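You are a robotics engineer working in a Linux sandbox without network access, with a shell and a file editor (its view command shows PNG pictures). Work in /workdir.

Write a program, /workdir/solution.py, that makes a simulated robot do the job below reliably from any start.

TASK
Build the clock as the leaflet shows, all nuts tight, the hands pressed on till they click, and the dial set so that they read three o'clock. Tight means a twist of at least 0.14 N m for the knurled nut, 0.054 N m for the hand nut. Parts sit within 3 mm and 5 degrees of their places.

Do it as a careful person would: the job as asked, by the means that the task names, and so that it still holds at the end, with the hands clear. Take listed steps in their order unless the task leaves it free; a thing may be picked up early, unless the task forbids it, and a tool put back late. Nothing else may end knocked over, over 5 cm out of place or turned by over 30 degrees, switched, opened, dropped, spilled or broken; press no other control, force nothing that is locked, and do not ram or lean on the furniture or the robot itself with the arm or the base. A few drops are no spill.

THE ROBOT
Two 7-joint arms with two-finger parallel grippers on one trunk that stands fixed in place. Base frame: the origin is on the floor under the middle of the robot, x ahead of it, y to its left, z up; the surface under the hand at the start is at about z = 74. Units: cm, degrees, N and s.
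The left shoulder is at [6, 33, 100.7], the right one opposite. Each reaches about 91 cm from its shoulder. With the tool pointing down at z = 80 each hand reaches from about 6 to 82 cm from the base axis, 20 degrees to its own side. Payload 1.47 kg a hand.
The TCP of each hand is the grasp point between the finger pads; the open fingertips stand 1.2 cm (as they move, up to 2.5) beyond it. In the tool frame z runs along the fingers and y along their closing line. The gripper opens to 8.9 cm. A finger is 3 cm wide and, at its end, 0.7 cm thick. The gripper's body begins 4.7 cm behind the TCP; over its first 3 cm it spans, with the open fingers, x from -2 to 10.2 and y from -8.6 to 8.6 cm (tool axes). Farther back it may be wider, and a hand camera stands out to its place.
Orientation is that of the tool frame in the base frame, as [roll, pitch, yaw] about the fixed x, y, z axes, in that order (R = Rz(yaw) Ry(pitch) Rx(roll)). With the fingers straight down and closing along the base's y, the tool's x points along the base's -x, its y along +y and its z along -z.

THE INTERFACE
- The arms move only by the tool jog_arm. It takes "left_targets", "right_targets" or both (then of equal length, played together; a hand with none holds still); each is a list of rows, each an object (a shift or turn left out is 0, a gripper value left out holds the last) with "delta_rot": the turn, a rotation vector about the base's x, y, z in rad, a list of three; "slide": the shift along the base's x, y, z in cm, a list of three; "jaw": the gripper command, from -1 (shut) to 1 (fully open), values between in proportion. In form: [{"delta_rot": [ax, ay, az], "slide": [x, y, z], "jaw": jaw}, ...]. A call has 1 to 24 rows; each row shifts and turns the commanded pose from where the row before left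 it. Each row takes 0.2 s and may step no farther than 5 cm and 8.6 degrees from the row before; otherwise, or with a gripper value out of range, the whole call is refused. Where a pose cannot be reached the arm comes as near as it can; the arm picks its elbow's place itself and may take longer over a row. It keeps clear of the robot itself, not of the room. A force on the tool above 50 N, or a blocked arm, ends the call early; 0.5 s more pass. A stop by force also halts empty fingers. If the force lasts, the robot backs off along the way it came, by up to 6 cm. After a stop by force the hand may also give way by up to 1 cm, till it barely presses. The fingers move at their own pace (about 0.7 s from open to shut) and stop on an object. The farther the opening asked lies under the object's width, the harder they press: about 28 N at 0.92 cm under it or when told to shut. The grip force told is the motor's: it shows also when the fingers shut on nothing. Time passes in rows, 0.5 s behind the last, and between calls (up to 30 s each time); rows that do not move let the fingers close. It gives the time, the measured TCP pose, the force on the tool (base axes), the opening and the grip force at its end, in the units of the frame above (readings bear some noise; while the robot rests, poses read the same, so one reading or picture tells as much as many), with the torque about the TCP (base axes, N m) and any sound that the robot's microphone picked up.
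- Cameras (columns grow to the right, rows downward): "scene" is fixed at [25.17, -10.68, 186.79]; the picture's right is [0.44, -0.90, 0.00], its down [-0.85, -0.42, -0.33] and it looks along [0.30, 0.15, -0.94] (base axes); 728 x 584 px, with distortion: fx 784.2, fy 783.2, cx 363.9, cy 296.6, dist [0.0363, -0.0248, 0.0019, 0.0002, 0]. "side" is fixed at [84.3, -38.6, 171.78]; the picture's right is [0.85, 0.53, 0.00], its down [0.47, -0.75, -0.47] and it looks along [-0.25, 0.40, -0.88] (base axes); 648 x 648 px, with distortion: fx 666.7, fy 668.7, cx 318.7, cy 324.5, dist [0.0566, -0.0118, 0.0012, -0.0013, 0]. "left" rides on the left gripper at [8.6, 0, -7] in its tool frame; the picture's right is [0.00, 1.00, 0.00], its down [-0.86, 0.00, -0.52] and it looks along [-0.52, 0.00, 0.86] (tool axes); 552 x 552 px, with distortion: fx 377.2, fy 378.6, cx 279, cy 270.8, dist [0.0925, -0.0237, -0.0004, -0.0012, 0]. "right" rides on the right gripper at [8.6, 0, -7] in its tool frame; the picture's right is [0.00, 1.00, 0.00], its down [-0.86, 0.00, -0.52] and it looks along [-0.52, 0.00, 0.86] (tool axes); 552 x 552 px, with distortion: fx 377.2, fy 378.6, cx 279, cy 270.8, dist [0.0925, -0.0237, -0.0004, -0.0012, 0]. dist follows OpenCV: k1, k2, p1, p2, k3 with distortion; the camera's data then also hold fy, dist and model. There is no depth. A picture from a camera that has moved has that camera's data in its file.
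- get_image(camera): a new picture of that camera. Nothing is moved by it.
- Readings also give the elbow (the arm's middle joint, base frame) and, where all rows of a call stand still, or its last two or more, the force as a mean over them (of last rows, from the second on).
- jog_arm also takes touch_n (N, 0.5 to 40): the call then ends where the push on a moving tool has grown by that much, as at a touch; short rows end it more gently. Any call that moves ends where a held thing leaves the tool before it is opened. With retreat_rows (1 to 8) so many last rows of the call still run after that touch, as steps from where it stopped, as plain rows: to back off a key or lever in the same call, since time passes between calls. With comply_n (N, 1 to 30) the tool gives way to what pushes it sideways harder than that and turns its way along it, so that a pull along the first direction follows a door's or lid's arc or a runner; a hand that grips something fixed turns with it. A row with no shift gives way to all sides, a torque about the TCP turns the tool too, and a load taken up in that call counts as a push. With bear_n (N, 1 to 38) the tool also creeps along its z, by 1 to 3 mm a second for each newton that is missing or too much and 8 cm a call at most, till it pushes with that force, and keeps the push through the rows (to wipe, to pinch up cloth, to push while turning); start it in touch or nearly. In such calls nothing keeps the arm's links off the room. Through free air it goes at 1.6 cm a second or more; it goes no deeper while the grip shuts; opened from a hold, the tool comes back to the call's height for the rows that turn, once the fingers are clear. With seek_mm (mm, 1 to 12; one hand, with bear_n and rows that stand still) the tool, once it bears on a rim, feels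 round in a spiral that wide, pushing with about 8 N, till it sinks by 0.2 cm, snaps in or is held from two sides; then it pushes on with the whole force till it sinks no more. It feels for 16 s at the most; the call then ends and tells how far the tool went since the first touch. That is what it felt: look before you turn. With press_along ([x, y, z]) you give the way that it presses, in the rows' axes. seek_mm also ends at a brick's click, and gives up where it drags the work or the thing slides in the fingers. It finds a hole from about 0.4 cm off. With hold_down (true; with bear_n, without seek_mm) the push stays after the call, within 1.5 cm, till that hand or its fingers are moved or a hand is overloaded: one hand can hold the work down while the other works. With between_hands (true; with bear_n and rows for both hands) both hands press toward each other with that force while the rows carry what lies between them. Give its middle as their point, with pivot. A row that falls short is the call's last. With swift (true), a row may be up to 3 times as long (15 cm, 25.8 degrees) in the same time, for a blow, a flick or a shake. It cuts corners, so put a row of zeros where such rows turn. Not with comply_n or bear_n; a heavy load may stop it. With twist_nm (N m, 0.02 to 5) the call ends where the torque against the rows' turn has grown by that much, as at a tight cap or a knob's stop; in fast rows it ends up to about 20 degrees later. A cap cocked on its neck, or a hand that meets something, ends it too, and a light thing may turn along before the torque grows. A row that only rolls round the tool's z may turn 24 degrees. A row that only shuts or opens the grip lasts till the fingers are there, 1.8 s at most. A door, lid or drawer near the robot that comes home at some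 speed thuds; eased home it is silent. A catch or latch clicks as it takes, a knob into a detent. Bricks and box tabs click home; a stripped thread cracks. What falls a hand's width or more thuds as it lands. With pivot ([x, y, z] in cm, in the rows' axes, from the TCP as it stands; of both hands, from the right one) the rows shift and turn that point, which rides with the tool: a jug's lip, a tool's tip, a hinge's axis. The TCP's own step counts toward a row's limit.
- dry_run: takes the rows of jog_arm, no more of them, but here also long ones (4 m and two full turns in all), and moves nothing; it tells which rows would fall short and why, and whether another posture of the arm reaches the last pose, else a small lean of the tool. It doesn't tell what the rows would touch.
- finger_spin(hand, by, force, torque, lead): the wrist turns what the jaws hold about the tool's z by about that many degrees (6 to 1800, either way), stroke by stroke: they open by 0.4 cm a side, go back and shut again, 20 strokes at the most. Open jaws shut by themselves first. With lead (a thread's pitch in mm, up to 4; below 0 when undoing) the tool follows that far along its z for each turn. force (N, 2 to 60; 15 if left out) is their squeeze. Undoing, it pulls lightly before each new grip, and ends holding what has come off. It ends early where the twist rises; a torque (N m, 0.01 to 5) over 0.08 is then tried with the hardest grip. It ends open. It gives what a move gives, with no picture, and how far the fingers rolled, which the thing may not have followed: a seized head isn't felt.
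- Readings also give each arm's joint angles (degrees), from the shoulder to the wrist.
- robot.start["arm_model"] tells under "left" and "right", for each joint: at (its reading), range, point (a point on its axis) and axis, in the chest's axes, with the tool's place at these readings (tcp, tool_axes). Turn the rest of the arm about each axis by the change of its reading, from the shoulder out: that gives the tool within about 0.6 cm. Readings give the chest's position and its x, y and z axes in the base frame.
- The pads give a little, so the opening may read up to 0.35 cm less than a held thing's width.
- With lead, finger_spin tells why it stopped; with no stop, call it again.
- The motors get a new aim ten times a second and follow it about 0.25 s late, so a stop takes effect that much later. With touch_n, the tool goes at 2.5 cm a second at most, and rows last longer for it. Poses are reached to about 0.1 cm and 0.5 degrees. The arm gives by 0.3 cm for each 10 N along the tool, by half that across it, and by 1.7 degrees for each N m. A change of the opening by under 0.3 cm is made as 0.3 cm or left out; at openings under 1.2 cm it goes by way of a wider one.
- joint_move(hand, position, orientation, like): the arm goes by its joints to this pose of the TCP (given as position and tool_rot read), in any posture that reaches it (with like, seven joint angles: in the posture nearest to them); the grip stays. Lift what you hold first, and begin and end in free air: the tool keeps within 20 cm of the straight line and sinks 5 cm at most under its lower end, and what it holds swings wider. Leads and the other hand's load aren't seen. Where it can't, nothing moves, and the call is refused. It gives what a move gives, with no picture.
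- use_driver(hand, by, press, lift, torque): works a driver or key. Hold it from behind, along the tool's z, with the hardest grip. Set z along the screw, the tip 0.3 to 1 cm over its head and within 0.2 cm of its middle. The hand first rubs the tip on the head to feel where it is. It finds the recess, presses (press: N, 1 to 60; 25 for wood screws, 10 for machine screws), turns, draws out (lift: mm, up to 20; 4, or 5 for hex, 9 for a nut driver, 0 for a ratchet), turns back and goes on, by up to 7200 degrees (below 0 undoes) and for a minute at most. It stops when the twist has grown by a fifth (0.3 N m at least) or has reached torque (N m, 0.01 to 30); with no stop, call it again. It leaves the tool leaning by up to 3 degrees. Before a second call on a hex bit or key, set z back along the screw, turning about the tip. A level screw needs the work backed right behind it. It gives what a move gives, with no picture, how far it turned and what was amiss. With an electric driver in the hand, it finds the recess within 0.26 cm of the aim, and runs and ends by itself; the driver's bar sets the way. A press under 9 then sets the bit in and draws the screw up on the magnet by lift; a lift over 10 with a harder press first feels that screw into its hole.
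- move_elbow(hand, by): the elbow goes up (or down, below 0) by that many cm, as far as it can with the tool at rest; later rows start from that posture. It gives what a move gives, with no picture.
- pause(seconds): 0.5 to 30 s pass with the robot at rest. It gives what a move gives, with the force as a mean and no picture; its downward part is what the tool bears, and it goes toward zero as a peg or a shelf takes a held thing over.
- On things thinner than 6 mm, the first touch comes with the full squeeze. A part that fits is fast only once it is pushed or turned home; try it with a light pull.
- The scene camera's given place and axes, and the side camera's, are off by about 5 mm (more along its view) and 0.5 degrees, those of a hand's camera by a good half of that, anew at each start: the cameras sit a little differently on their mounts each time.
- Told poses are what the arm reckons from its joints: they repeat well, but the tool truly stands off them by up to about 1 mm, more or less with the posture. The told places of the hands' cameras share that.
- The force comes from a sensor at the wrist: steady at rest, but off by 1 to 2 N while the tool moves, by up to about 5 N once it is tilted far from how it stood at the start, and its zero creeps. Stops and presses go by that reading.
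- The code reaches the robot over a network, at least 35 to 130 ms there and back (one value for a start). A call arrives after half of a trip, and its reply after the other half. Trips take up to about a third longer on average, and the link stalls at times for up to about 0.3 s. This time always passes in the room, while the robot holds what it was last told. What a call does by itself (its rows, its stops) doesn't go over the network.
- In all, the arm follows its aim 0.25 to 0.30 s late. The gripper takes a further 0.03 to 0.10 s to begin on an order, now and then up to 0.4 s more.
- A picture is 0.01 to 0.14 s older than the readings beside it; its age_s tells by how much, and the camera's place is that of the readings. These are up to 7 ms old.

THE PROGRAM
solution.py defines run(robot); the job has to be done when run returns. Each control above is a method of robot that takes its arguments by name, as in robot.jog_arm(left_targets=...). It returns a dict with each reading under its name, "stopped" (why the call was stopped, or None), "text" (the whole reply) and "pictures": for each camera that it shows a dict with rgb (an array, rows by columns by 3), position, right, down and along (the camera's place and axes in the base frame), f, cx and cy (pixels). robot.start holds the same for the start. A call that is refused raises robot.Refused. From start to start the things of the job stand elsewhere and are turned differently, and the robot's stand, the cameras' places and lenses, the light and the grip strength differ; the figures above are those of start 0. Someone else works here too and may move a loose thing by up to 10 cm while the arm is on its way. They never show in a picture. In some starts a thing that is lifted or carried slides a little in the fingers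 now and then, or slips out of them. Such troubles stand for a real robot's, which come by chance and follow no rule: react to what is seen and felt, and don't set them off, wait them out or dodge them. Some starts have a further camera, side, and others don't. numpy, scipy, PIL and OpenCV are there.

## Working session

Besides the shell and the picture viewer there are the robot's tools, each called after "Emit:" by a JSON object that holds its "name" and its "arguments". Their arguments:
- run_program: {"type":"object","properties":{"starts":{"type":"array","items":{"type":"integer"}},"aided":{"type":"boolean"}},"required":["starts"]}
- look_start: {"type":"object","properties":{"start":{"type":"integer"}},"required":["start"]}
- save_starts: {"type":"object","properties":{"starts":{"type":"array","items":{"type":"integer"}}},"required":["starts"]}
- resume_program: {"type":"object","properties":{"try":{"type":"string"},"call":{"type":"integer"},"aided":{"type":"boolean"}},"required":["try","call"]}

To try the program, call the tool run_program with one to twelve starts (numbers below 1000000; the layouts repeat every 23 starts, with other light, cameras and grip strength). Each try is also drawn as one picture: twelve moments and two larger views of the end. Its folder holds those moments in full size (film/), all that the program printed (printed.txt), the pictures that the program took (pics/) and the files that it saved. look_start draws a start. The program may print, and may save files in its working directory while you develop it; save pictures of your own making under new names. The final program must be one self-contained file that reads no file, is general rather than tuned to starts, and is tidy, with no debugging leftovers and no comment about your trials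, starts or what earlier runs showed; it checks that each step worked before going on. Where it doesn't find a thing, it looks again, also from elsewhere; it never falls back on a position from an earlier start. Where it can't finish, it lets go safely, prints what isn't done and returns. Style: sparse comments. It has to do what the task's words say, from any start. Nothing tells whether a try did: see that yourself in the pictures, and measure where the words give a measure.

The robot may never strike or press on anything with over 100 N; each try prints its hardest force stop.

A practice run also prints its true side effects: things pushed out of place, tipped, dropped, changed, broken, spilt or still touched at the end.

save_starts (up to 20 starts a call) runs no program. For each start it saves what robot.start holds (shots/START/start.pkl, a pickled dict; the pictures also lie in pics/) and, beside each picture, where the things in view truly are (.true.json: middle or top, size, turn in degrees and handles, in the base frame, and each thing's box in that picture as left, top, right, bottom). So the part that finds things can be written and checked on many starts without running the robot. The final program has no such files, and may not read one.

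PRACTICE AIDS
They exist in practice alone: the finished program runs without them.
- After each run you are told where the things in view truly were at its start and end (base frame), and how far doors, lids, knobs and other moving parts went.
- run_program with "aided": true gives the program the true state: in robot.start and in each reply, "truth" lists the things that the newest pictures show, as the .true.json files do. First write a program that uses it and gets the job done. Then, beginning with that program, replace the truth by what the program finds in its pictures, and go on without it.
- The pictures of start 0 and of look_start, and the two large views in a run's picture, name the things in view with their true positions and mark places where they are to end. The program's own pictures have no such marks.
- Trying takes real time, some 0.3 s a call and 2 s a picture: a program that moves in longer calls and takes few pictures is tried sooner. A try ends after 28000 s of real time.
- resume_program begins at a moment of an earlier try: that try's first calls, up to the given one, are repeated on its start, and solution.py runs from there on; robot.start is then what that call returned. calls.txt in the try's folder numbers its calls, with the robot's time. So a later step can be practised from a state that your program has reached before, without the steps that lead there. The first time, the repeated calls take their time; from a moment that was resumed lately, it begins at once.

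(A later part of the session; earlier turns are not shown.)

```bash
cd /workdir/dev; sed -n 278,341p src/b_shapes.py | head -24; cat src/d_find.py
```

```text
    "plinth": plinth(), "board": board(), "front plate": plate(), "chapter ring": ring(),
    "barrel": barrel(), "centre wheel": wheel(BRASS, 1.95, 1.75, 2.28, 2.2),
    "copper wheel": wheel(COPPER, 2.4, 1.46, 1.96, 1.88), "escape wheel": wheel(STEEL, 2.92, 1.16, 1.66, 1.72),
    "anchor": anchor(), "bell": bell(),
    "minute hand": pointer([(0.7, 0.23), (4.9, 0.12), (5.4, 0)], 90),
    "hour hand": pointer([(0.7, 0.18), (2.25, 0.18), (2.66, 0.56), (3.8, 0)], 0),
    "knurled nut": nut(BRASS, 1.09, 1.2, 0.32, COLLARS["knurled nut"], 0.3),
    "hand nut": nut(STEEL, 0.85, 1.08, 0.27, COLLARS["hand nut"], 0.25),
}


# ---------------------------------------------------------------- the gripper

OPEN = 8.89


def tip(opening):
    """How far the fingertips stand beyond the TCP."""
    return np.sqrt(5.5 ** 2 - (opening / 2 - 0.9) ** 2) - 3.03


def finger_boxes(opening):
    """Corners (low, high) in the tool frame."""
    end, face = tip(opening), opening / 2
# ---------------------------------------------------------------- finding things

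BOARD_TOP, REST_TOP = TABLE + 1.0, TABLE + 1.4
LARGE = ("plinth", "board", "front plate", "chapter ring")
HUBS = ("barrel", "centre wheel", "copper wheel", "escape wheel", "anchor")
HANDS = ("hour hand", "minute hand")
NUTS = ("knurled nut", "hand nut")
POINTERS = ("anchor", *HANDS)
SEEN, SURE = 0.22, 0.5
CELL_XS, CELL_YS = np.arange(26.0, 100), np.arange(-76.0, 77)
CELLS = grid(CELL_XS, CELL_YS)


@dataclass(eq=False)
class Thing:
    kind: str
    pose: np.ndarray
    score: float = 1.0
    astray: bool = False    # lying on the clock or leaning on something, at whatever height

    @property
    def shape(self):
        return SHAPES[self.kind]

    @property
    def middle(self):
        return apply(self.pose, self.shape.middle)

    @property
    def puzzling(self):
        """Whether it takes views from two sides to tell how the thing lies."""
        return self.kind in POINTERS or tilt(self.pose) > 25 or self.score < SURE or self.astray

    def credit(self):
        """The score, less for an attitude in which things seldom lie."""
        return self.score - np.interp(tilt(self.pose), (20, 90, 150), (0, 0.02, 0.08 if self.kind in HUBS + NUTS else 0.03))

    def cloud(self):
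        return apply(self.pose, self.shape.cloud)

    def pieces(self):
        """The cloud in convex pieces."""
        if self.kind == "plinth":
            return [self.cloud()[self.shape.cloud[:, 2] < 2.5]]
        if self.kind != "chapter ring":
            return [self.cloud()]
        bearings = np.degrees(np.arctan2(self.shape.cloud[:, 1], self.shape.cloud[:, 0]))
        return [self.cloud()[np.abs(wrap(bearings - middle)) < 18] for middle in range(0, 360, 30)]

    def resembles(self, other):
        return (self.kind == other.kind and np.linalg.norm(self.middle - other.middle) < 1.5
                and abs(tilt(self.pose) - tilt(other.pose)) < 30)

    def covers(self, cells, margin=0.0):
        """Which table cells lie under the thing's outline."""
        hull = ConvexHull(self.cloud()[:, :2]).equations
        return (cells @ hull[:, :2].T + hull[:, 2]).max(1) < margin


def cell_index(points):
    cells = np.round(points[..., :2] - CELLS[0]).astype(int)
    return tuple(np.moveaxis(np.clip(cells, 0, (len(CELL_XS) - 1, len(CELL_YS) - 1)), -1, 0))


def as_map(values):
    return values.reshape(len(CELL_XS), len(CELL_YS))


def morph(mask, operation, size):
    return cv2.morphologyEx(mask.astype(np.uint8), operation, np.ones(np.broadcast_to(size, 2))) > 0


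def height_map(cloud):
    heights = np.full((len(CELL_XS), len(CELL_YS)), TABLE, np.float32)
    np.maximum.at(heights, cell_index(cloud), cloud[:, 2])
    return heights


def at_rest(shape, pose):
    """The pose tipped about the shape's middle till it can lie like that on a flat top; None if that is far."""
    lean = tilt(pose)
    rest = min([0] + [tilt(attitude) for attitude in shape.attitudes], key=lambda rest: abs(rest - lean))
    if abs(rest - lean) > (10 if rest else 20):
        return None
    hinge = np.cross(Z, pose[:3, 2])
    middle = frame(apply(pose, shape.middle))
    return middle @ turn(hinge / (np.linalg.norm(hinge) + 1e-12), rest - lean) @ inverse(middle) @ pose


def laid(shape, attitude, yaws):
    """Poses at these yaws with the shape's middle over the origin and its lowest point at height 0."""
    x, y, _ = apply(attitude, shape.middle)
    rest = shift(-x, -y, -apply(attitude, shape.cloud)[:, 2].min()) @ attitude
    return np.array([turn(Z, yaw) @ rest for yaw in yaws])


def material_share(views, points, colour, grain):
    total, count = np.zeros(len(points)), np.zeros(len(points))
    for view in views:
        shares, seen = view.shares_at(points, view.level_for(points.mean(0), grain))
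        total += shares[:, colour] * seen
        count += seen
    return total / np.maximum(count, 1)


def best_yaw(shape, pose, views, yaws, grain):
    poses = np.array([pose @ turn(Z, yaw) for yaw in yaws])
    return poses[agreement(shape, poses, views, grain).argmax()]


def dial_yaw(pose, views):
    """Turns the ring's pose till the holes match and its y axis points at the red twelve."""
    shape = SHAPES["chapter ring"]
    pose = best_yaw(shape, pose, windows(shape, pose, views), np.arange(0, 180, 1.0), 0.12)
    numeral = np.pad(grid(span(-0.5, 0.5, 0.1), span(4.1, 4.9, 0.1)), ((0, 0), (0, 1)), constant_values=0.3)

    def redness(candidate):
        colours = np.log(np.vstack([view.colours_at(apply(candidate, numeral)) for view in views]) + 8.0)
        return np.mean(colours[:, 0] - colours[:, 1]) if len(colours) else -np.inf

    return max((pose, pose @ turn(Z, 180)), key=redness)


def windows(shape, pose, views, margin=1.0):
    """The thing's surroundings in the pictures of the one hand that sees it best: two hands disagree a little."""
    radius = np.linalg.norm(shape.cloud - shape.middle, axis=1).max() + margin
    parts = [part for view in views if (part := view.window(apply(pose, shape.middle), radius))]
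    sides = [[part for part in parts if part.side == side] for side in ("left", "right")]
    return max(sides, key=lambda side: sum(np.count_nonzero(part.clear) for part in side))


def grains_for(kind, pose, views, slack):
    scale = max(view.scale_at(pose[:3, 3]) for view in views)
    finest = max(0.1 if kind in HUBS[:4] else 0.05, 0.75 / scale)
    coarsest = max(2 * finest, SHAPES[kind].grain * min(1.0, 1.5 * slack))
    return [grain for grain in (0.7, 0.4, 0.2, 0.1, 0.05) if finest <= grain <= coarsest]


def tops_under(kind, point, large):
    """The heights on which a thing at this place may be resting."""
    tops = [TABLE, REST_TOP] if kind in LARGE[2:] else [TABLE]
    for thing in large:
        if thing.kind == "board" and kind not in LARGE[:2]:
            margin = max(1.0, SHAPES[kind].radius)
            if thing.covers(point[None, :2], -margin)[0]:
                return [BOARD_TOP]
            if thing.covers(point[None, :2], 0.7)[0]:
                tops.append(BOARD_TOP)
    return tops


def settle(kind, pose, views, tops, slack=1.0):
    """The best fit near a rough pose, resting on one of the tops (None: at any height); lying flat if that fits."""
    shape = SHAPES[kind]
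    views = windows(shape, pose, views)
    if not views:
        return Thing(kind, pose, 0.0)
    grains, reach = grains_for(kind, pose, views, slack), 1.5 * shape.grain * slack
    spin = np.degrees(reach / shape.radius) if shape.period else 0
    leaning, level, benefit = [], [], 0.07 if kind in ("bell", *HANDS) else 0.02 + 0.04 / shape.radius
    for top in tops:
        rise = 2 * reach if top is None else 0
        if kind not in LARGE[:2]:
            axes = frame(apply(pose, shape.middle), pose[:3, :3])
            along = reach * np.hypot(pose[0, :3], pose[1, :3]).round(1) + rise * np.abs(pose[2, :3])
            spread = (*along, 9 * slack, 9 * slack, spin if tilt(pose) < 30 or not spin else 15 * slack)
            leaning.append(Thing(kind, *fit(shape, pose, views, spread, grains, axes, top, 0.002), top is None))
        if (rest := at_rest(shape, pose if tilt(pose) < 20 else leaning[-1].pose)) is not None:
            spread = (reach, reach, rise, 0, 0, spin if tilt(pose) < 20 else 4)
            level.append(Thing(kind, *fit(shape, rest, views, spread, grains, top=top), top is None))
    return max(level + leaning, key=lambda thing: thing.score + benefit * (thing in level))


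def flipped(kind, pose, view):
    """The pose end for end and as low as before, with a wheel's disc or a hand's boss seen where it was."""
    shape = SHAPES[kind]
    height = 2.8 if kind == "anchor" else shape.middle[2] + 0.15 * ((kind in NUTS) - (kind in HUBS))
    other = pose @ shift(z=height) @ turn(Y, 180) @ shift(z=-height)
    sight = apply(pose, height * Z) - view.pose[:3, 3]
    rise = apply(pose, shape.hull)[:, 2].min() - apply(other, shape.hull)[:, 2].min()
    return frame(sight * rise / sight[2]) @ other


def collar_shows(nut, views):
    """Whether a nut that lies flat is upside down: its proper top is plain."""
    rings = Shape(STEEL, (0, 0, 0), 1.0)
    for inside in (0, 0.08):
        rings.rim(COLLARS[nut.kind] - inside, nut.shape.middle[2] - 0.05, STEEL, 2.0, shading=1)
    return agreement(rings, frame(nut.middle)[None], windows(nut.shape, nut.pose, views), 0.05)[0] > 0.085


def likeliest(things, views):
    """The best of several fits at one spot; a fit that leaves some of its colour uncovered counts for less."""
    if len(things) == 1:
        return things[0]
    views = windows(things[0].shape, things[0].pose, views, 1.5)

    def uncovered(thing):
        outside, total = 0.0, 1.0
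        for view in views:
            covered = np.zeros_like(view.clear)
            covered[tuple(view.indices(thing.cloud(), 0)[::-1])] = 1
            covered = cv2.dilate(covered, np.ones([int(0.6 * view.scale_at(thing.middle)) | 1] * 2))
            colour = (view.maps(0)[2][..., thing.shape.colour] > 128) & (view.clear > 0)
            outside, total = outside + np.count_nonzero(colour > covered), total + np.count_nonzero(colour)
        return outside / total

    return max(things, key=lambda thing: thing.credit() - 0.45 * uncovered(thing))


def identify(kind, pose, views, tops):
    """Fits a rough pose, trying the turns that a rough search may have confused."""
    shape = SHAPES[kind]
    if kind == "plinth":
        pose = settle(kind, settle(kind, pose, views, tops).pose, views, tops, 0.2).pose
        ends = [fit(posts(), pose @ turn(Z, yaw), windows(shape, pose, views), (0.1, 0.1, 0.1, 0, 0, 0.4), (0.2, 0.1))
                for yaw in (0, 180)]
        return settle(kind, max(ends, key=lambda end: end[1])[0], views, tops, 0.2)
    if kind == "chapter ring":
        return settle(kind, dial_yaw(settle(kind, pose, views, tops).pose, views), views, tops, 0.3)
    views = windows(shape, pose, views, 2.0)
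    poses = [pose] if kind in LARGE or not views else [pose, flipped(kind, pose, views[-1])]
    if shape.period and kind not in LARGE:
        sectors = np.split(np.arange(0, 360, 3), 4 if 30 < tilt(pose) < 165 else 1)
        poses = [best_yaw(shape, p, views, yaws, shape.grain) for p in poses for yaws in sectors]
    return likeliest([settle(kind, p, views, tops) for p in poses], views)


def leanings(kind):
    """The attitudes in which a part may lean on something."""
    if kind in LARGE:
        return [turn(Y, lean) for lean in (20, 40, 60) if kind == "chapter ring"]
    return [turn(Y, lean) @ turn(Z, roll) for lean in range(22, 170, 23) for roll in range(0, SHAPES[kind].period or 1, 45)]


def search(kind, views, large, cells=CELLS, toppled=(), keep=3, heights=None):
    """The likeliest poses of a kind of thing over these cells, best first: upright, or in the toppled attitudes.

    It rests beside or on the large things, or else at about the given heights.
    """
    shape = SHAPES[kind]
    if toppled:
        attitudes = np.vstack([laid(shape, a, range(0, 360, 18)) for a in toppled])
    else:
        step = 360 if kind == "chapter ring" else 130 * shape.grain / shape.radius if kind in LARGE else 15
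        attitudes = laid(shape, np.eye(4), np.arange(0, shape.period or 1, step))
    lift = np.mean(attitudes[:, 2, :3] @ shape.middle + attitudes[:, 2, 3])
    radius = {"chapter ring": 4.7, "plinth": 5, "board": 6, "front plate": 1.8}.get(kind)
    probes = np.vstack([spokes(6) * (radius or 0.7), spokes(6, 0.5) * (radius or 0.8 * shape.radius)])
    feet = footholds(kind, large, cells) if heights is None else np.c_[cells, heights]
    if len(feet):
        share = material_share(views, (feet[:, None] + probes + lift * Z).reshape(-1, 3), shape.colour, 0.5)
        feet = feet[share.reshape(-1, 2, 6).mean(2).max(1) > (0.5 if kind in LARGE and not toppled else 0.08)]
    if not len(feet):
        return []
    count = round(0.65 / shape.grain)
    within = (np.arange(count) + 0.5) / count - 0.5
    feet = (feet[:, None] + np.c_[grid(within, within), np.zeros(count ** 2)]).reshape(-1, 3)
    scores = np.zeros((len(feet), len(attitudes)))
    for part in np.array_split(np.arange(len(feet)), scores.size // 20000 + 1):
        poses = np.repeat(attitudes[None], len(part), 0)
        poses[:, :, :3, 3] += feet[part, None]
        scores[part] = agreement(shape, poses.reshape(-1, 4, 4), views, shape.grain, True).reshape(len(part), -1)
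    found, peaks = [], scores.max(1)
    while len(found) < keep and peaks.max() > max(0.1, 0.4 * scores.max()):
        near = (np.linalg.norm(feet - feet[peaks.argmax()], axis=1) < 1.3 + 0.2 * shape.radius) & (peaks > 0)
        peaks[near], local, fits = 0, scores[near], []
        tops = tops_under(kind, feet[near][local.max(1).argmax()], large) if heights is None else [None]
        for _ in range(4 if toppled else 1):
            foot, attitude = np.unravel_index(local.argmax(), local.shape)
            fits.append(identify(kind, frame(feet[near][foot]) @ attitudes[attitude], views, tops))
            local[:, attitudes[:, :3, 2] @ attitudes[attitude, :3, 2] > 0.9] = 0
        found.append(likeliest(fits, views))
    return sorted(found, key=Thing.credit, reverse=True)


def footholds(kind, large, cells):
    """Where a kind of thing may rest: on the table or the board, but not under another large thing."""
    for thing in large:
        if thing.kind not in ("board", kind):
            cells = cells[~thing.covers(cells, -0.7)]
    heights = np.full(len(cells), TABLE + 0.7 if kind in LARGE[2:] else TABLE)
    for thing in large:
        if thing.kind == "board" != kind:
            heights[thing.covers(cells)] = BOARD_TOP
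    return np.c_[cells, heights]


def assign(kinds, candidates):
    """One candidate for each kind, no two at one spot, with the best sum of scores."""
    spots = []
    for thing in sorted(candidates, key=Thing.credit, reverse=True):
        near = [spot for spot in spots if np.linalg.norm((spot[0].middle - thing.middle)[:2])
                < (1.4 if max(tilt(thing.pose), tilt(spot[0].pose)) < 30 else 2.4)]
        if near:
            near[0].append(thing)
        else:
            spots.append([thing])
    best = [[next((t for t in spot if t.kind == kind), None) for spot in spots] for kind in kinds]
    gains = np.array([[max(0, t.credit() - SEEN) ** 2 if t else 0 for t in row] for row in best])
    pairs = zip(*linear_sum_assignment(gains.reshape(len(kinds), len(spots)), maximize=True))
    return [best[row][column] for row, column in pairs if gains[row, column] > 0]


def hemmed_in(thing, views):
    """How much of a blue part's surroundings is not seen to be bare: the edge of a box can look like a blade."""
    if thing.shape.colour != BLUE:
        return 0.0
    around = thing.middle[:2] + grid(*[np.arange(-7, 7, 0.4)] * 2)
    gaps = cKDTree(thing.cloud()[:, :2]).query(around)[0]
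    halo = at_height(around[(gaps > 0.6) & (gaps < 1.4)], thing.middle[2])
    return max(0.0, 0.75 - sum(material_share(views, halo, colour, 0.2).mean() for colour in (GREEN, WOOD)))


def take_stock(kinds, views, clock, doubts, handled, within_reach, was_bare):
    """The board and those of the listed parts that the pictures show beside the clock.

    doubts are things that did not stand a closer look; the same kind at the same place counts for less.
    Kinds that were handled may also have fallen onto the plate or the ring.
    """
    def finds(kind, *where, **how):
        things = search(kind, views, large, *where, **how)
        for thing in things:
            thing.score -= 0.12 * sum(thing.resembles(doubt) for doubt in doubts) + hemmed_in(thing, views)
            if kind not in LARGE:
                # Print and the table's edge can look like a part; what lies where it was bare before is one.
                thing.score -= 0.6 * np.mean(~level[cell_index(thing.cloud())])
                thing.score += 0.15 * (np.linalg.norm(new - thing.middle[:2], axis=1) < 1.5).any()
        return sorted(things, key=Thing.credit, reverse=True)

    large = clock[:1]
    for kind in LARGE[1:]:
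        if kind == "board" or kind in kinds:
            large += [thing for thing in finds(kind, keep=2)[:1] if thing.score > 0.3]
    ground = Ground(views, large + clock[1:])
    flat = was_bare | ground.bare | as_map(np.any([thing.covers(CELLS) for thing in large], 0))
    level = ~morph(~flat, cv2.MORPH_OPEN, 9) & ~morph(~flat, cv2.MORPH_OPEN, (25, 1))
    new = ground.low[morph(was_bare, cv2.MORPH_ERODE, 3)[cell_index(ground.low)], :2]
    cells = CELLS[within_reach & level.ravel()]
    views = [view.without(piece for thing in clock for piece in thing.pieces()) for view in views]
    small = [kind for kind in kinds if kind not in LARGE]
    candidates = [thing for kind in dict.fromkeys(small) for thing in finds(kind, cells, keep=3 + small.count(kind))]
    sure = [thing for thing in assign(small, candidates)
            if thing.score > (0.55 if thing.kind in HANDS else 0.42) and tilt(thing.pose) < 25]
    # The others are looked for in all attitudes, with the sure ones blanked out.
    for thing in sure:
        small.remove(thing.kind)
        cells = cells[cKDTree(thing.cloud()[:, :2]).query(cells)[0] > 0.7]
    views = [view.without(thing.cloud() for thing in sure) for view in views]
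    candidates = []
    flats = [(CELLS[thing.covers(CELLS)], thing.middle[2]) for thing in large if thing.kind in LARGE[2:]]
    for kind in dict.fromkeys(small):
        for toppled in ((), SHAPES[kind].attitudes):
            candidates += finds(kind, cells, toppled, keep=2 + small.count(kind))
            for over, top in flats if kind in handled else []:
                finds_there = [thing for z in (TABLE, top) for thing in finds(kind, over, toppled, 1, np.full(len(over), z))]
                candidates += [thing for thing in finds_there if thing.score > 0.42]
    return large[1:] + sure + assign(small, candidates)


def search_nearby(thing, views):
    """A clear fit of a part that leans on something near where it was thought to lie, in a list that may be empty."""
    if len(views) < 2 or not leanings(thing.kind):
        return []
    cells = CELLS[np.linalg.norm(CELLS - thing.middle[:2], axis=1) < 2.3]
    heights = np.full(len(cells), thing.cloud()[:, 2].min() + 0.2)
    found = search(thing.kind, views, [], cells, leanings(thing.kind), 1, heights)
    return [replace(thing, score=thing.score - 0.04) for thing in found if thing.score > 0.4]


def search_astray(kind, views, clock, doubts):
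    """A part of this kind that lies somewhere on the clock, or None."""
    cells = CELLS[clock[0].covers(CELLS, 1.0)]
    tops = cv2.morphologyEx(height_map(np.vstack([thing.cloud() for thing in clock])), cv2.MORPH_OPEN, np.ones((3, 3)))
    if kind in LARGE:
        ways = [((), cv2.dilate(tops, np.ones((9, 9))))]
        ways += [(leanings(kind), np.full_like(tops, TABLE + foot)) for foot in (0, 2.45) if leanings(kind)]
    else:
        ways = [((), tops), (SHAPES[kind].attitudes, tops)]
    wheels = [cKDTree(thing.cloud()) for thing in clock if thing.kind in HUBS]
    found = [thing for toppled, heights in ways
             for thing in search(kind, views, [], cells, toppled, 2 if kind in LARGE else 5, heights[cell_index(cells)])
             if not any(thing.resembles(other) for other in clock + doubts)
             and all(np.mean(wheel.query(thing.cloud())[0] < 0.25) < 0.33 for wheel in wheels)]
    best = max(found, key=Thing.credit, default=None)
    return best if best and best.credit() > 0.24 else None


def fit_clock(pose, fitted, view, load=None):
    """The plinth's pose near a known one, from those edges of it and of the parts on it that are in sight."""
    shape = Shape(BRASS, SHAPES["plinth"].middle, SHAPES["plinth"].radius)
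    if load:
        view = view.without(apply(view.tool, piece) for piece in load.pieces())
    uncovered = view
    for thing in fitted[::-1] + [Thing("plinth", np.eye(4))]:
        if thing.kind in LARGE + ("knurled nut",):
            edges = thing.shape.edges.copy()
            edges[:, :12] = (edges[:, :12].reshape(-1, 3) @ thing.pose[:3, :3].T).reshape(-1, 12)
            edges[:, :3] += thing.pose[:3, 3]
            edges[:, 13] *= 1 if thing.kind in LARGE else 0.3
            u, v = view.indices(apply(pose, edges[:, :3]), 0)
            shape.edges = np.vstack([shape.edges, edges[uncovered.clear[v, u] > 0]])
        uncovered = uncovered.without(apply(pose, piece) for piece in thing.pieces())
    start = shift(z=TABLE - pose[2, 3]) @ pose
    if not len(shape.edges):
        return Thing("plinth", start, 0.0)
    return Thing("plinth", *fit(shape, start, [view], (0.2, 0.2, 0.06, 0, 0, 1.0), (0.2, 0.1, 0.05), trust=0.006))


class Ground:
    """Which table cells are bare, and what stands on it that no known thing explains."""

    def __init__(self, views, things):
        cells = grid(*(np.arange(axis[0], axis[-1] + 1, 0.5) for axis in (CELL_XS, CELL_YS)))
        floor = np.c_[cells, np.full(len(cells), TABLE + 0.3)]
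        known = np.vstack([thing.cloud() for thing in things] + [np.zeros((0, 3))])
        sighted, bare, strange, blue = np.zeros((4, len(cells)), bool)
        for view in views:
            shares, seen = view.shares_at(floor, 1)
            explained = np.zeros(view.rgb.shape[:2], np.uint8)
            explained[tuple(view.indices(known, 0)[::-1])] = 1
            explained = cv2.dilate(explained, np.ones((11, 11), np.uint8))
            sighted |= seen
            bare |= seen & (shares[:, GREEN] > 0.5)
            strange |= seen & (explained[tuple(view.indices(floor, 0)[::-1])] == 0)
            blue |= seen & (shares[:, BLUE] > 0.5)
        sighted, bare, strange, blue = (mask.reshape(2 * len(CELL_XS), -1) for mask in (sighted, bare, strange, blue))
        taken = morph(strange & ~bare, cv2.MORPH_OPEN, 2)
        # Blue patches are taken to be a box that goes on out of sight, other bulky ones a leaning card.
        box = morph(taken & blue, cv2.MORPH_OPEN, 6)
        for _ in range(12):
            box = morph(box, cv2.MORPH_DILATE, 3) & ~bare & (taken | ~sighted)
        taken |= box
        bulky = morph(taken, cv2.MORPH_OPEN, 15) | box
        run = np.zeros(bare.shape)
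        for row in range(1, len(run)):
            run[row] = (run[row - 1] + 0.5) * bulky[row]
        heights = np.where(box, 11, np.clip(1.8 * run, REST_TOP - TABLE, 27))
        tops = np.c_[CELLS, TABLE + heights[::2, ::2].ravel()][bulky[::2, ::2].ravel()]
        posts = tops[(tops[:, :2] % 2 == 0).all(1)]
        sides = [posts[posts[:, 2] > z] * (X + Y) + z * Z for z in TABLE + np.arange(2, 26, 3)]
        self.bare = bare[::2, ::2]
        self.low, self.bulky = at_height(cells[(taken & ~bulky).ravel()], REST_TOP), np.vstack([tops, *sides])
```

```bash
cd /workdir/dev; cat src/e_arm.py src/f_plan.py
```

```text
# ---------------------------------------------------------------- the arms

CRUISE, POISED, LIFT = 97.0, 4.5, 3.0


class Setback(Exception):
    """A step went wrong in a way that a new look and a new try may mend."""


class Refusal(Setback):
    """The robot would not make a move."""


class Arm:
    """One arm: its reach, its moves, its gripper and its camera."""

    def __init__(self, robot, side):
        self.robot, self.side, self.reply = robot, side, robot.start
        model = robot.start["arm_model"][side]
        chest = frame(robot.start["chest position"], np.array(robot.start["chest axes"]).T)
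        self.zero, self.limits = np.radians(model["at"]), np.radians(model["range"])
        self.points, axes = apply(chest, model["point"]), np.array(model["axis"]) @ chest[:3, :3].T
        self.axes = axes / np.linalg.norm(axes, axis=1, keepdims=True)
        self.tool = chest @ frame(model["tcp"], np.array(model["tool_axes"]).T)
        self.shoulder = self.points[1, :2]
        self.home = self.lookout(42, 43 if side == "left" else -47)
        self.pose = self.measured()
        self.mount, self.green, self.held = None, None, None
        self.edges = CELLS[[0, -1]]

    @staticmethod
    def lookout(x, y, z=110):
        """The pose that has the camera at this place, looking straight down."""
        pose = aimed(0, 31)
        return frame(np.array([x, y, z]) - apply(pose, CAMERA[:3, 3])) @ pose

    def chain(self, angles):
        """For rows of joint angles: the tool's poses, and each joint's point and axis."""
        links, points, axes = np.tile(np.eye(4), (len(angles), 1, 1)), [], []
        for point, axis, change in zip(self.points, self.axes, (angles - self.zero).T):
            points.append(links[:, :3, :3] @ point + links[:, :3, 3])
            axes.append(links[:, :3, :3] @ axis)
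            joint = np.tile(np.eye(4), (len(angles), 1, 1))
            joint[:, :3, :3] = Rotation.from_rotvec(np.outer(change, axis)).as_matrix()
            joint[:, :3, 3] = point - joint[:, :3, :3] @ point
            links = links @ joint
        return links @ self.tool, np.stack(points, 1), np.stack(axes, 1)

    def clear_of_walls(self, poses):
        """A wall may stand wherever the table ends."""
        outline = (HAND_OUTLINE @ poses[:, :3, :3].transpose(0, 2, 1) + poses[:, None, :3, 3])[..., :2]
        return (outline < self.edges[1] - 0.5).all((1, 2)) & (outline[..., 1] > self.edges[0, 1] + 0.5).all(1)

    def reach(self, poses):
        """For each pose: whether it is reached with the elbow straight up, the joint angles, and the wrist."""
        poses, moving = np.array(poses), [0, 1, 3, 4, 5]
        angles = np.tile([0, 0.2, 0, 1.7, 0, 1.2, 0], (len(poses), 1))
        x, y = (poses[:, :2, 3] - self.shoulder).T
        angles[:, 0] = np.arctan2(y, x) * np.sign(self.axes[0, 2])
        for _ in range(30):
            tools, points, axes = self.chain(angles)
            along, axes, levers = tools[:, None, :3, 2], axes[:, moving], tools[:, None, :3, 3] - points[:, moving]
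            error = np.c_[(poses - tools)[:, :3, 3] / 30, (poses - tools)[:, :3, 2]]
            if np.abs(error).max() < 1e-4:
                break
            slope = np.concatenate([np.cross(axes, levers) / 30, np.cross(axes, along)], 2)
            step = np.linalg.solve(slope @ slope.transpose(0, 2, 1) + 3e-4 * np.eye(5), slope @ error[..., None])[..., 0]
            angles[:, moving] += step / np.maximum(1, np.abs(step).max(1, keepdims=True) / 0.4)
        roll = tools[:, :3, :3].transpose(0, 2, 1) @ poses[:, :3, :3]
        angles[:, 6] = np.arctan2(roll[:, 1, 0], roll[:, 0, 0]) * np.sign(self.axes[6] @ self.tool[:3, 2])
        within = ((angles > self.limits[:, 0] + 0.1) & (angles < self.limits[:, 1] - 0.1)).all(1)
        wrists = points[:, 4]
        within &= (wrists[:, 0] > 14) & (np.linalg.norm(wrists[:, :2] - self.shoulder * (1, -1), axis=1) > 27)
        within &= self.clear_of_walls(poses)
        return within & (np.abs(error).max(1) < 1e-3) & (angles[:, 3] > 0.5), np.degrees(angles), wrists

    def first_reached(self, poses):
        return next((pose for pose, reached in zip(poses, self.reach(poses)[0]) if reached), None)

    def leaves_free(self, poses):
        """Which poses of the other hand are well clear of this one while it is parked."""
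        return np.linalg.norm(poses[:, :2, 3] - self.home[:2, 3], axis=1) > 23

    def standing_back(self, pose):
        """Where the camera has a good view of what the fingers are to take at this pose."""
        inward = self.shoulder - pose[:2, 3]
        inward /= np.linalg.norm(inward)
        poses = [shift(*inward * nearer) @ pose @ shift(z=-back) for back in (11, 8) for nearer in (0, 1.5, 3, 5)]
        return next(iter(np.array(poses)[self.reach(poses)[0]]), pose @ shift(z=-POISED))

    def read(self, name):
        return self.reply[f"{self.side}_{name}"]

    def measured(self):
        return frame(self.read("position"), Rotation.from_euler("xyz", self.read("tool_rot"), degrees=True).as_matrix())

    def command(self, control, aim=None, **arguments):
        """Makes a call and tells why it stopped, if it did. A pose that was reached is known better than it reads."""
        try:
            self.reply = getattr(self.robot, control)(**arguments)
        except self.robot.Refused as refusal:
            raise Refusal(f"the {self.side} arm refused a move: {refusal}") from None
        self.pose = self.measured()
        if aim is not None and apart(aim, self.pose) < 0.2 and np.linalg.norm(rotation_between(aim, self.pose)) < 0.012:
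            self.pose = aim
        stopped = self.reply["stopped"]
        if self.held and (self.read("opening") < self.held.grip.width / 2 or "left the tool" in str(stopped)):
            kind, self.held = self.held.kind, None
            raise Setback(f"the {kind} slipped out of the fingers")
        return stopped

    def jog(self, rows, aim=None, **options):
        for part in np.array_split(rows, (len(rows) + 23) // 24):
            if stopped := self.command("jog_arm", aim, **{f"{self.side}_targets": list(part)}, **options):
                return stopped
        return None

    def glide(self, *poses, step=3.0, opening=None, **options):
        """Goes straight through the poses, easing in and out, and tells why it stopped, if it did."""
        rows = []
        for last, pose in zip((self.pose, *poses), poses):
            slide, spin = pose[:3, 3] - last[:3, 3], rotation_between(last, pose)
            count = int(1.4 * max(np.linalg.norm(slide) / step, np.degrees(np.linalg.norm(spin)) / 8)) + 1
            rows += [jog_row(slide * share, spin * share) for share in easing(count)]
        if opening is not None:
            rows[0]["jaw"] = jaw(opening)
        stopped = self.jog(rows + [{}], poses[-1], **options)
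        if "left the tool" in str(stopped):
            # No part is held: the fingers only came off something that they had been touching.
            return self.glide(poses[-1], step=step, opening=opening, **options)
        return stopped

    def follow(self, path):
        """Goes along closely spaced poses, one to a row; tells whether it got to the last."""
        if apart(self.pose, path[0]) > 0.5:
            self.go(path[0], step=2.0)
        rows = [jog_row(b[:3, 3] - a[:3, 3], rotation_between(a, b)) for a, b in zip([self.pose, *path[1:]], path[1:])]
        self.jog(rows + [{}], path[-1])
        return apart(self.pose, path[-1]) < 1 and np.linalg.norm(rotation_between(self.pose, path[-1])) < 0.05

    def go(self, *poses, **options):
        if stopped := self.glide(*poses, **options):
            raise Setback(f"the {self.side} arm did not get through: {stopped}")

    def lift(self, height, step, way=Z, **options):
        """Goes straight up, or the given way, and tells whether nothing held the tool back."""
        goal = frame(height * way) @ self.pose
        if (bearing := self.read("force")[2]) > 2:
            self.jog([jog_row(0.03 * bearing * Z)])
        return not self.glide(goal, step=step, touch_n=8, **options)

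    def way_up(self, pose):
        """Two poses: straight up from this one as far as the arm goes, then at cruising height with room to turn."""
        rises = np.arange(CRUISE - pose[2, 3], 0, -1.5)
        high = self.first_reached([shift(z=rise) @ pose for rise in (*rises, 0)])
        right, left = self.edges[:, 1] + (13, -13) - pose[1, 3]
        over = shift(0, np.clip(0, right, left), max(0, CRUISE - pose[2, 3])) @ pose
        inward = self.shoulder - over[:2, 3]
        over = self.first_reached([shift(*inward * max(0, 1 - limit / np.linalg.norm(inward))) @ over
                                   for limit in range(64, 30, -4)])
        return [pose if high is None else high] + ([] if over is None else [over])

    def rise(self):
        way = self.way_up(self.pose)
        if apart(way[-1], self.pose) > 1.5:
            self.go(*way)

    def swing(self, pose, halvings=3):
        """Goes to a pose by the joints, in shorter stages if the robot finds no way."""
        reached, angles, _ = self.reach([pose])
        if not reached[0]:
            raise Refusal(f"the {self.side} arm cannot reach a pose")
        orientation = Rotation.from_matrix(pose[:3, :3]).as_euler("xyz", degrees=True)
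        way = self.chain(np.radians(np.linspace(self.read("joint angles"), angles[0], 13)))[0]
        try:
            if not self.clear_of_walls(way[1:]).all():
                raise Refusal(f"the {self.side} arm would swing beyond the table")
            stopped = self.command("joint_move", pose, hand=self.side, position=pose[:3, 3].tolist(),
                                   orientation=orientation.tolist(), like=angles[0].tolist())
        except Refusal:
            if not halvings:
                raise
            self.swing(self.way_up(way[6])[-1], halvings - 1)
            return self.swing(pose, halvings - 1)
        if stopped:
            raise Setback(f"the {self.side} arm did not get through: {stopped}")

    def travel(self, pose, **options):
        """Goes to a pose by way of the cruising height."""
        self.rise()
        way = self.way_up(pose)
        self.swing(way[-1])
        self.go(*way[-2::-1], pose, **options)

    def park(self):
        if apart(self.pose, self.home) > 1:
            self.rise()
            self.swing(self.home)

    def grip(self, opening):
        self.jog([{"jaw": jaw(opening)}], self.pose)
        return self.read("opening")

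    def picture(self):
        return self.robot.get_image(camera=self.side)["pictures"][self.side]

    def view(self, picture):
        return View(picture, self.mount, self.green, self.read("opening"), self.side)

    def look(self):
        view = self.view(self.picture())
        self.pose = view.tool
        return view


def jaw(opening):
    return float(np.clip(2 * opening / OPEN - 1, -1, 1))


def jog_row(slide, spin=np.zeros(3)):
    return {"slide": np.array(slide, float).tolist(), "delta_rot": np.array(spin, float).tolist()}


def easing(count):
    """The shares of a way for so many rows, small at both ends."""
    shares = np.sin(np.pi * (np.arange(count) + 1) / (count + 1)) ** 0.5
    return shares / shares.sum()


# ---------------------------------------------------------------- grasps

@dataclass
class Grip:
    """Where the fingers take a part: on a band of its round wall, from low to high above its foot."""
    width: float
    low: float
    high: float
    steepest: float = 0     # the lean of the tool with which the part may still be fitted
    facing: float = None    # the side of the part that should be turned to the camera
    offset: float = 0       # from the part's axis, along the closing line
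    slack: float = 1.5

    @property
    def opening(self):
        return self.width + self.slack


GRIPS = {
    "barrel": Grip(1.2, 2.7, 4.2, 10), "centre wheel": Grip(1.2, 2.7, 4.2, 10),
    "copper wheel": Grip(1.2, 2.8, 4.2, 10), "escape wheel": Grip(1.2, 3.15, 4.2, 10),
    "anchor": Grip(1.2, 3.15, 4.2, 10, facing=-90), "front plate": Grip(1.4, 0.6, 1.7, 10, facing=90),
    "knurled nut": Grip(2.17, 0.25, 1.2), "hand nut": Grip(1.65, 0.25, 1.05), "bell": Grip(4.74, 0.1, 0.5, 10),
    "chapter ring": Grip(2.59, -0.4, 0.3, 30, offset=4.52),
    "hour hand": Grip(1.42, 0.35, 1.0, facing=0), "minute hand": Grip(1.42, 0.35, 1.0, facing=90),
}
# Where a part may be pinched, only to be turned or moved: width, height, distance from the axis, bearing.
UPPER_HUB = (1.2, 3.6)
WAISTS = {
    "barrel": [(5.44, 0.35), (4.3, 1.0), UPPER_HUB], "centre wheel": [(4.4, 1.8), (1.55, 0.6), UPPER_HUB],
    "copper wheel": [(3.76, 2.25), (1.55, 0.8), UPPER_HUB], "escape wheel": [(3.16, 2.77), (1.55, 1.0), UPPER_HUB],
    "anchor": [(1.2, 1.2), UPPER_HUB, (0.5, 2.8, 1.7, -36.4), (0.5, 2.8, 1.7, -143.6)],
    "bell": [(4.74, 0.3)], "knurled nut": [(2.17, 0.5)], "hand nut": [(1.65, 0.4)],
    **{hand: [(1.42, 0.3), (1.42, 0.75)] for hand in HANDS},
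}
# The same between two faces: thickness, height, distance from the axis.
FACES = {
    "barrel": [(1.38, 0.7, 1.9)], "knurled nut": [(1.2, 0.6, 0.5)], "hand nut": [(1.08, 0.54, 0.4)],
    **{kind: [(4.2, 2.1, 0.2)] for kind in HUBS[1:]}, **{hand: [(1.0, 0.5, 0.3)] for hand in HANDS},
}
AZIMUTHS = 24
PITCHES = (0, 10, -10, 20, -20, 30, -30, 40, -40, 50, -50, 60, 70)
# The lean up to which a part that is let go falls onto its foot, and that beyond which it falls onto its head.
STEADY = {kind: 7 if kind in HUBS[1:] else 52 if kind in HANDS else 38 for kind in GRIPS} | {"bell": 59}
CAPSIZING = {"bell": 59, "knurled nut": 104, "hand nut": 104}


@dataclass(eq=False)
class Load(Thing):
    """A part in the fingers, with its pose in the tool's frame."""
    grip: Grip = None
    origin: np.ndarray = None   # the tool's pose where the part was taken
    gauged: np.ndarray = None   # its pose when the view was taken
    view: View = None

    @property
    def pitch(self):
        return pitches_of(inverse(self.pose))


def azimuths(thing, count):
    uphill = np.degrees(np.arctan2(thing.pose[2, 1], thing.pose[2, 0])) if tilt(thing.pose) > 25 else 0
    return uphill + np.arange(count) * 360 / count


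def grasps(thing):
    """The tool's poses in the part's frame, with a small cost for each."""
    grip, shape = GRIPS[thing.kind], thing.shape
    low = max(grip.low, TABLE + 0.06 - thing.pose[2, 3]) if tilt(thing.pose) < 5 else grip.low
    poses, costs = [], []
    for pitch, aside in [(pitch, 0) for pitch in PITCHES] + [(0, 0.9), (0, -0.9)]:
        # The finger's lowest corner stays at the band's foot, and the pad still covers the band's upper half.
        angle, band = np.radians(abs(pitch)), 0.65 * (grip.high - low)
        behind = min(1.58, band * (np.cos(angle) - 0.55) / np.sin(angle)) if pitch else 0
        side = np.sign(pitch)
        finger = shift(aside - side * behind, 0, low) @ aimed(0, pitch) @ shift(side * 1.58, 0, -tip(grip.width))
        for azimuth in azimuths(thing, AZIMUTHS):
            away = 0 if grip.facing is None else abs(wrap(azimuth - grip.facing, shape.period)) / shape.period
            for offset in {grip.offset, -grip.offset}:
                poses.append(turn(Z, azimuth) @ shift(y=offset) @ finger)
                costs.append(1.5 * away + 1.5 * (pitch > 60) + 4 * abs(aside))
    return grip, np.array(poses), np.array(costs)


def pinches(thing, cramped):
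    """Yields sets like that of grasps, from all round each place where the part may be pinched."""
    all_round = thing.shape.period or tilt(thing.pose) > 150
    bearings = azimuths(thing, 2 * AZIMUTHS if cramped else AZIMUTHS if all_round else 2)
    for width, height, *arm in WAISTS.get(thing.kind, []):
        waist = turn(Z, arm[1]) @ shift(arm[0], 0, height) if arm else shift(z=height)
        yield pinch(thing, width, [waist @ turn(Z, bearing) for bearing in ((0, 180) if arm else bearings)], cramped)
    for width, height, distance in FACES.get(thing.kind, []) if cramped else []:
        yield pinch(thing, width, [turn(Z, bearing) @ shift(distance, 0, height) @ turn(X, side)
                                   for bearing in bearings[::6] for side in (90, -90)], cramped)


def pinch(thing, width, lines, cramped):
    """The holds that close along the y axis of one of these poses, wherever the part itself is not in the way."""
    pads = np.array([(0, 0.9), (0, 0.5), (0.95, 0.45), (-0.95, 0.45), (1.25, 0.55), (-1.25, 0.55)]
                    + cramped * [(0, 0.25), (1.35, 0.25), (-1.35, 0.25), (1.35, 1.2), (-1.35, 1.2)])
    approaches = np.array([line @ aimed(0, pitch) for line in lines for pitch in range(-170, 181, 10)])
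    approaches = approaches[approaches[:, :, 2] @ thing.pose[2] < -0.3]
    poses = (approaches[:, None] @ [shift(aside, 0, depth - tip(width)) for aside, depth in pads]).reshape(-1, 4, 4)
    costs = np.tile(2 + pads[:, 0] ** 2 - np.minimum(0.9, pads[:, 1]), len(approaches))
    costs += 4 * np.abs(poses[:, :, 1] @ thing.pose[2])
    x, y, z = np.moveaxis((thing.shape.cloud - poses[:, None, :3, 3]) @ poses[:, :3, :3], -1, 0)
    free = ~((z < -3.8) | (np.abs(x) < 1.78) & (np.abs(y) > width / 2 + 0.16) & (z < tip(width) + 0.2)).any(1)
    return Grip(width, 0, 0.3, slack=0.8 if cramped else 1.5), poses[free], costs[free]


def pitches_of(holds):
    """How far the tool is pitched against the part's axis in each hold."""
    return np.round(np.degrees(np.arctan2(holds[..., 2, 0], -holds[..., 2, 2])), 3)


def least_leans(kind, holds):
    """How nearly upright the part can be put down with each hold; the bell may be let go from a little higher."""
    lowest = -52 if kind == "bell" else -35
    left = np.radians(np.maximum(0, np.abs(wrap(pitches_of(holds) - (70 + lowest) / 2)) - (70 - lowest) / 2))
    return np.degrees(np.arccos(np.cos(left) * np.hypot(holds[:, 2, 0], holds[:, 2, 2]).clip(0, 1)))


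def righting_cost(kind, lean):
    """The trouble that is left after a part is let go at this lean."""
    return np.select([lean <= STEADY[kind], lean <= CAPSIZING.get(kind, 180)],
                     [2 * lean / STEADY[kind], 10 + lean / 12], 40 - lean / 30)


def swept_boxes(closed, opened):
    """One half of the gripper as it shuts, with a margin round its body."""
    fingers = np.stack([finger_boxes(closed)[:4, 0], finger_boxes(opened)[:4, 1]], 1)
    fingers[0, 1, 2] = tip(closed)
    return np.vstack([fingers, BODY_BOXES + [[-0.6], [0.6]]])


def lowest_point(tools, boxes):
    corners = corners_of(np.vstack([boxes, boxes * [1, -1, 1]])).reshape(-1, 3)
    return (tools[..., 2, :3] @ corners.T).min(-1) + tools[..., 2, 3]


def clearance(tool, wrist, boxes, cloud):
    """How near the gripper comes to the cloud; below 0.1 is too near."""
    lowest = lowest_point(tool, boxes)
    if wrist[2] < TABLE + 7.5:
        return 0.0
    cloud = cloud[cloud[:, 2] > lowest - 0.07]
    if (np.sum((cloud - wrist) ** 2, 1) < 7 ** 2).any():
        return 0.0
    points = apply(inverse(tool), cloud)
    points[:, 1] = np.abs(points[:, 1])
    points = points[((points < boxes.max((0, 1)) + 1.5) & (points > boxes.min((0, 1)) - 1.5)).all(1)]
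    outside = np.maximum(np.maximum(boxes[:, :1] - points, points - boxes[:, 1:]), 0)
    return float(np.sqrt(np.min(np.sum(outside ** 2, 2), initial=2.25)))


def tool_costs(arm, other, tools, beside, boxes, cloud):
    """How awkward each tool pose is; infinite unless it and the poses beside it are reached and free."""
    costs = np.full(len(tools), np.inf)
    use = np.flatnonzero((lowest_point(tools, boxes) > TABLE + 0.03) & other.leaves_free(tools))
    if not len(use):
        return costs
    reached, angles, wrists = arm.reach(np.vstack([poses[use] for poses in (tools, *beside)]))
    elbows = angles[:, 3].reshape(-1, len(use)).min(0)
    for i in np.flatnonzero(reached.reshape(-1, len(use)).all(0)):
        gap = clearance(tools[use[i]], wrists[i], boxes, cloud)
        if gap > 0.1:
            posture = (angles[i, 6] / 160) ** 4 + max(0, 50 - elbows[i]) / 20 + np.interp(angles[i, 5], (10, 30), (2.5, 0))
            costs[use[i]] = 4 * (1 - gap / 1.5) ** 3 + posture
    return costs


def curve(start, goal, swing, bulge):
    """Closely spaced poses at height 0 that bend to one side while the tool swings about the vertical."""
    rest = rotation_between(start, turn(Z, -swing) @ goal)
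    way = (goal - start)[:2, 3]
    length = np.linalg.norm(way)
    count = int(1.3 * max(np.hypot(length, 3 * bulge) / 3.5, np.hypot(swing, np.degrees(np.linalg.norm(rest))) / 8)) + 2
    shares = np.cumsum(np.r_[0, easing(count)])
    path = np.array([turn(Z, swing * share) @ frame(rotation=Rotation.from_rotvec(rest * share).as_matrix())
                     @ frame(rotation=start[:3, :3]) for share in shares])
    aside = np.array([-way[1], way[0]]) * bulge / max(length, 1.0)
    path[:, :2, 3] = start[:2, 3] + np.outer(shares, way) + np.outer(4 * shares * (1 - shares), aside)
    return path


def low_path(arm, other, goal, cloud, ground):
    """Poses that take the load to the goal just over the cloud, round bulky things and mostly over the bare table."""
    start, load = arm.pose, arm.held
    heights = np.maximum(cv2.dilate(height_map(cloud), np.ones((5, 5))), TABLE + 1.0) + 1.2
    perils = 8 * cv2.blur(1.0 - ground.bare, (7, 7), borderType=cv2.BORDER_REPLICATE)
    boxes = np.vstack([finger_boxes(load.grip.width), BODY_BOXES])
    body = np.vstack([load.cloud()[::3]] + [at_height(grid(span(x0, x1, 2), span(y0, y1, 2)), z)
                                            for (x0, y0, _), (x1, y1, z) in boxes])
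    yaw = wrap(np.degrees(np.arctan2(goal[1, 1], goal[0, 1]) - np.arctan2(start[1, 1], start[0, 1])))
    options = []
    for swing in (yaw, yaw - np.copysign(360, yaw)):
        for bulge in (0, 6, -6, 12, -12, 19, -19):
            path = curve(start, goal, swing, bulge)
            points = body @ path[:, :3, :3].transpose(0, 2, 1) + path[:, None, :3, 3]
            needed = (heights[cell_index(points)] - points[..., 2]).max(1)
            needed[[0, -1]] = np.maximum(needed[[0, -1]], (start[2, 3], goal[2, 3]))
            rows = np.arange(len(path))
            path[:, 2, 3] = (needed - 1.8 * np.maximum(0, np.abs(rows - rows[:, None]) - 1)).max(1)
            falls = points[..., 2].min(1) + path[:, 2, 3] - TABLE
            options.append((np.sum(falls + perils[cell_index(path[:, :3, 3])]), path))
    boxes = np.vstack([boxes, [[load.cloud().min(0), load.cloud().max(0)]]])
    boxes[-1, 1, 1] = np.abs(boxes[-1, :, 1]).max()
    for _, path in sorted(options, key=lambda option: option[0]):
        reached, angles, wrists = arm.reach(path)
        over_table = path[:, 0, 3] > min(30, start[0, 3], goal[0, 3]) - 0.5
        if ((reached & over_table & other.leaves_free(path)).all() and np.abs(np.diff(angles, axis=0)).max() < 30
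                and all(clearance(tool, wrist, boxes, ground.bulky) > 0.3 for tool, wrist in zip(path[2:-2], wrists[2:]))):
            return path
    return None
```

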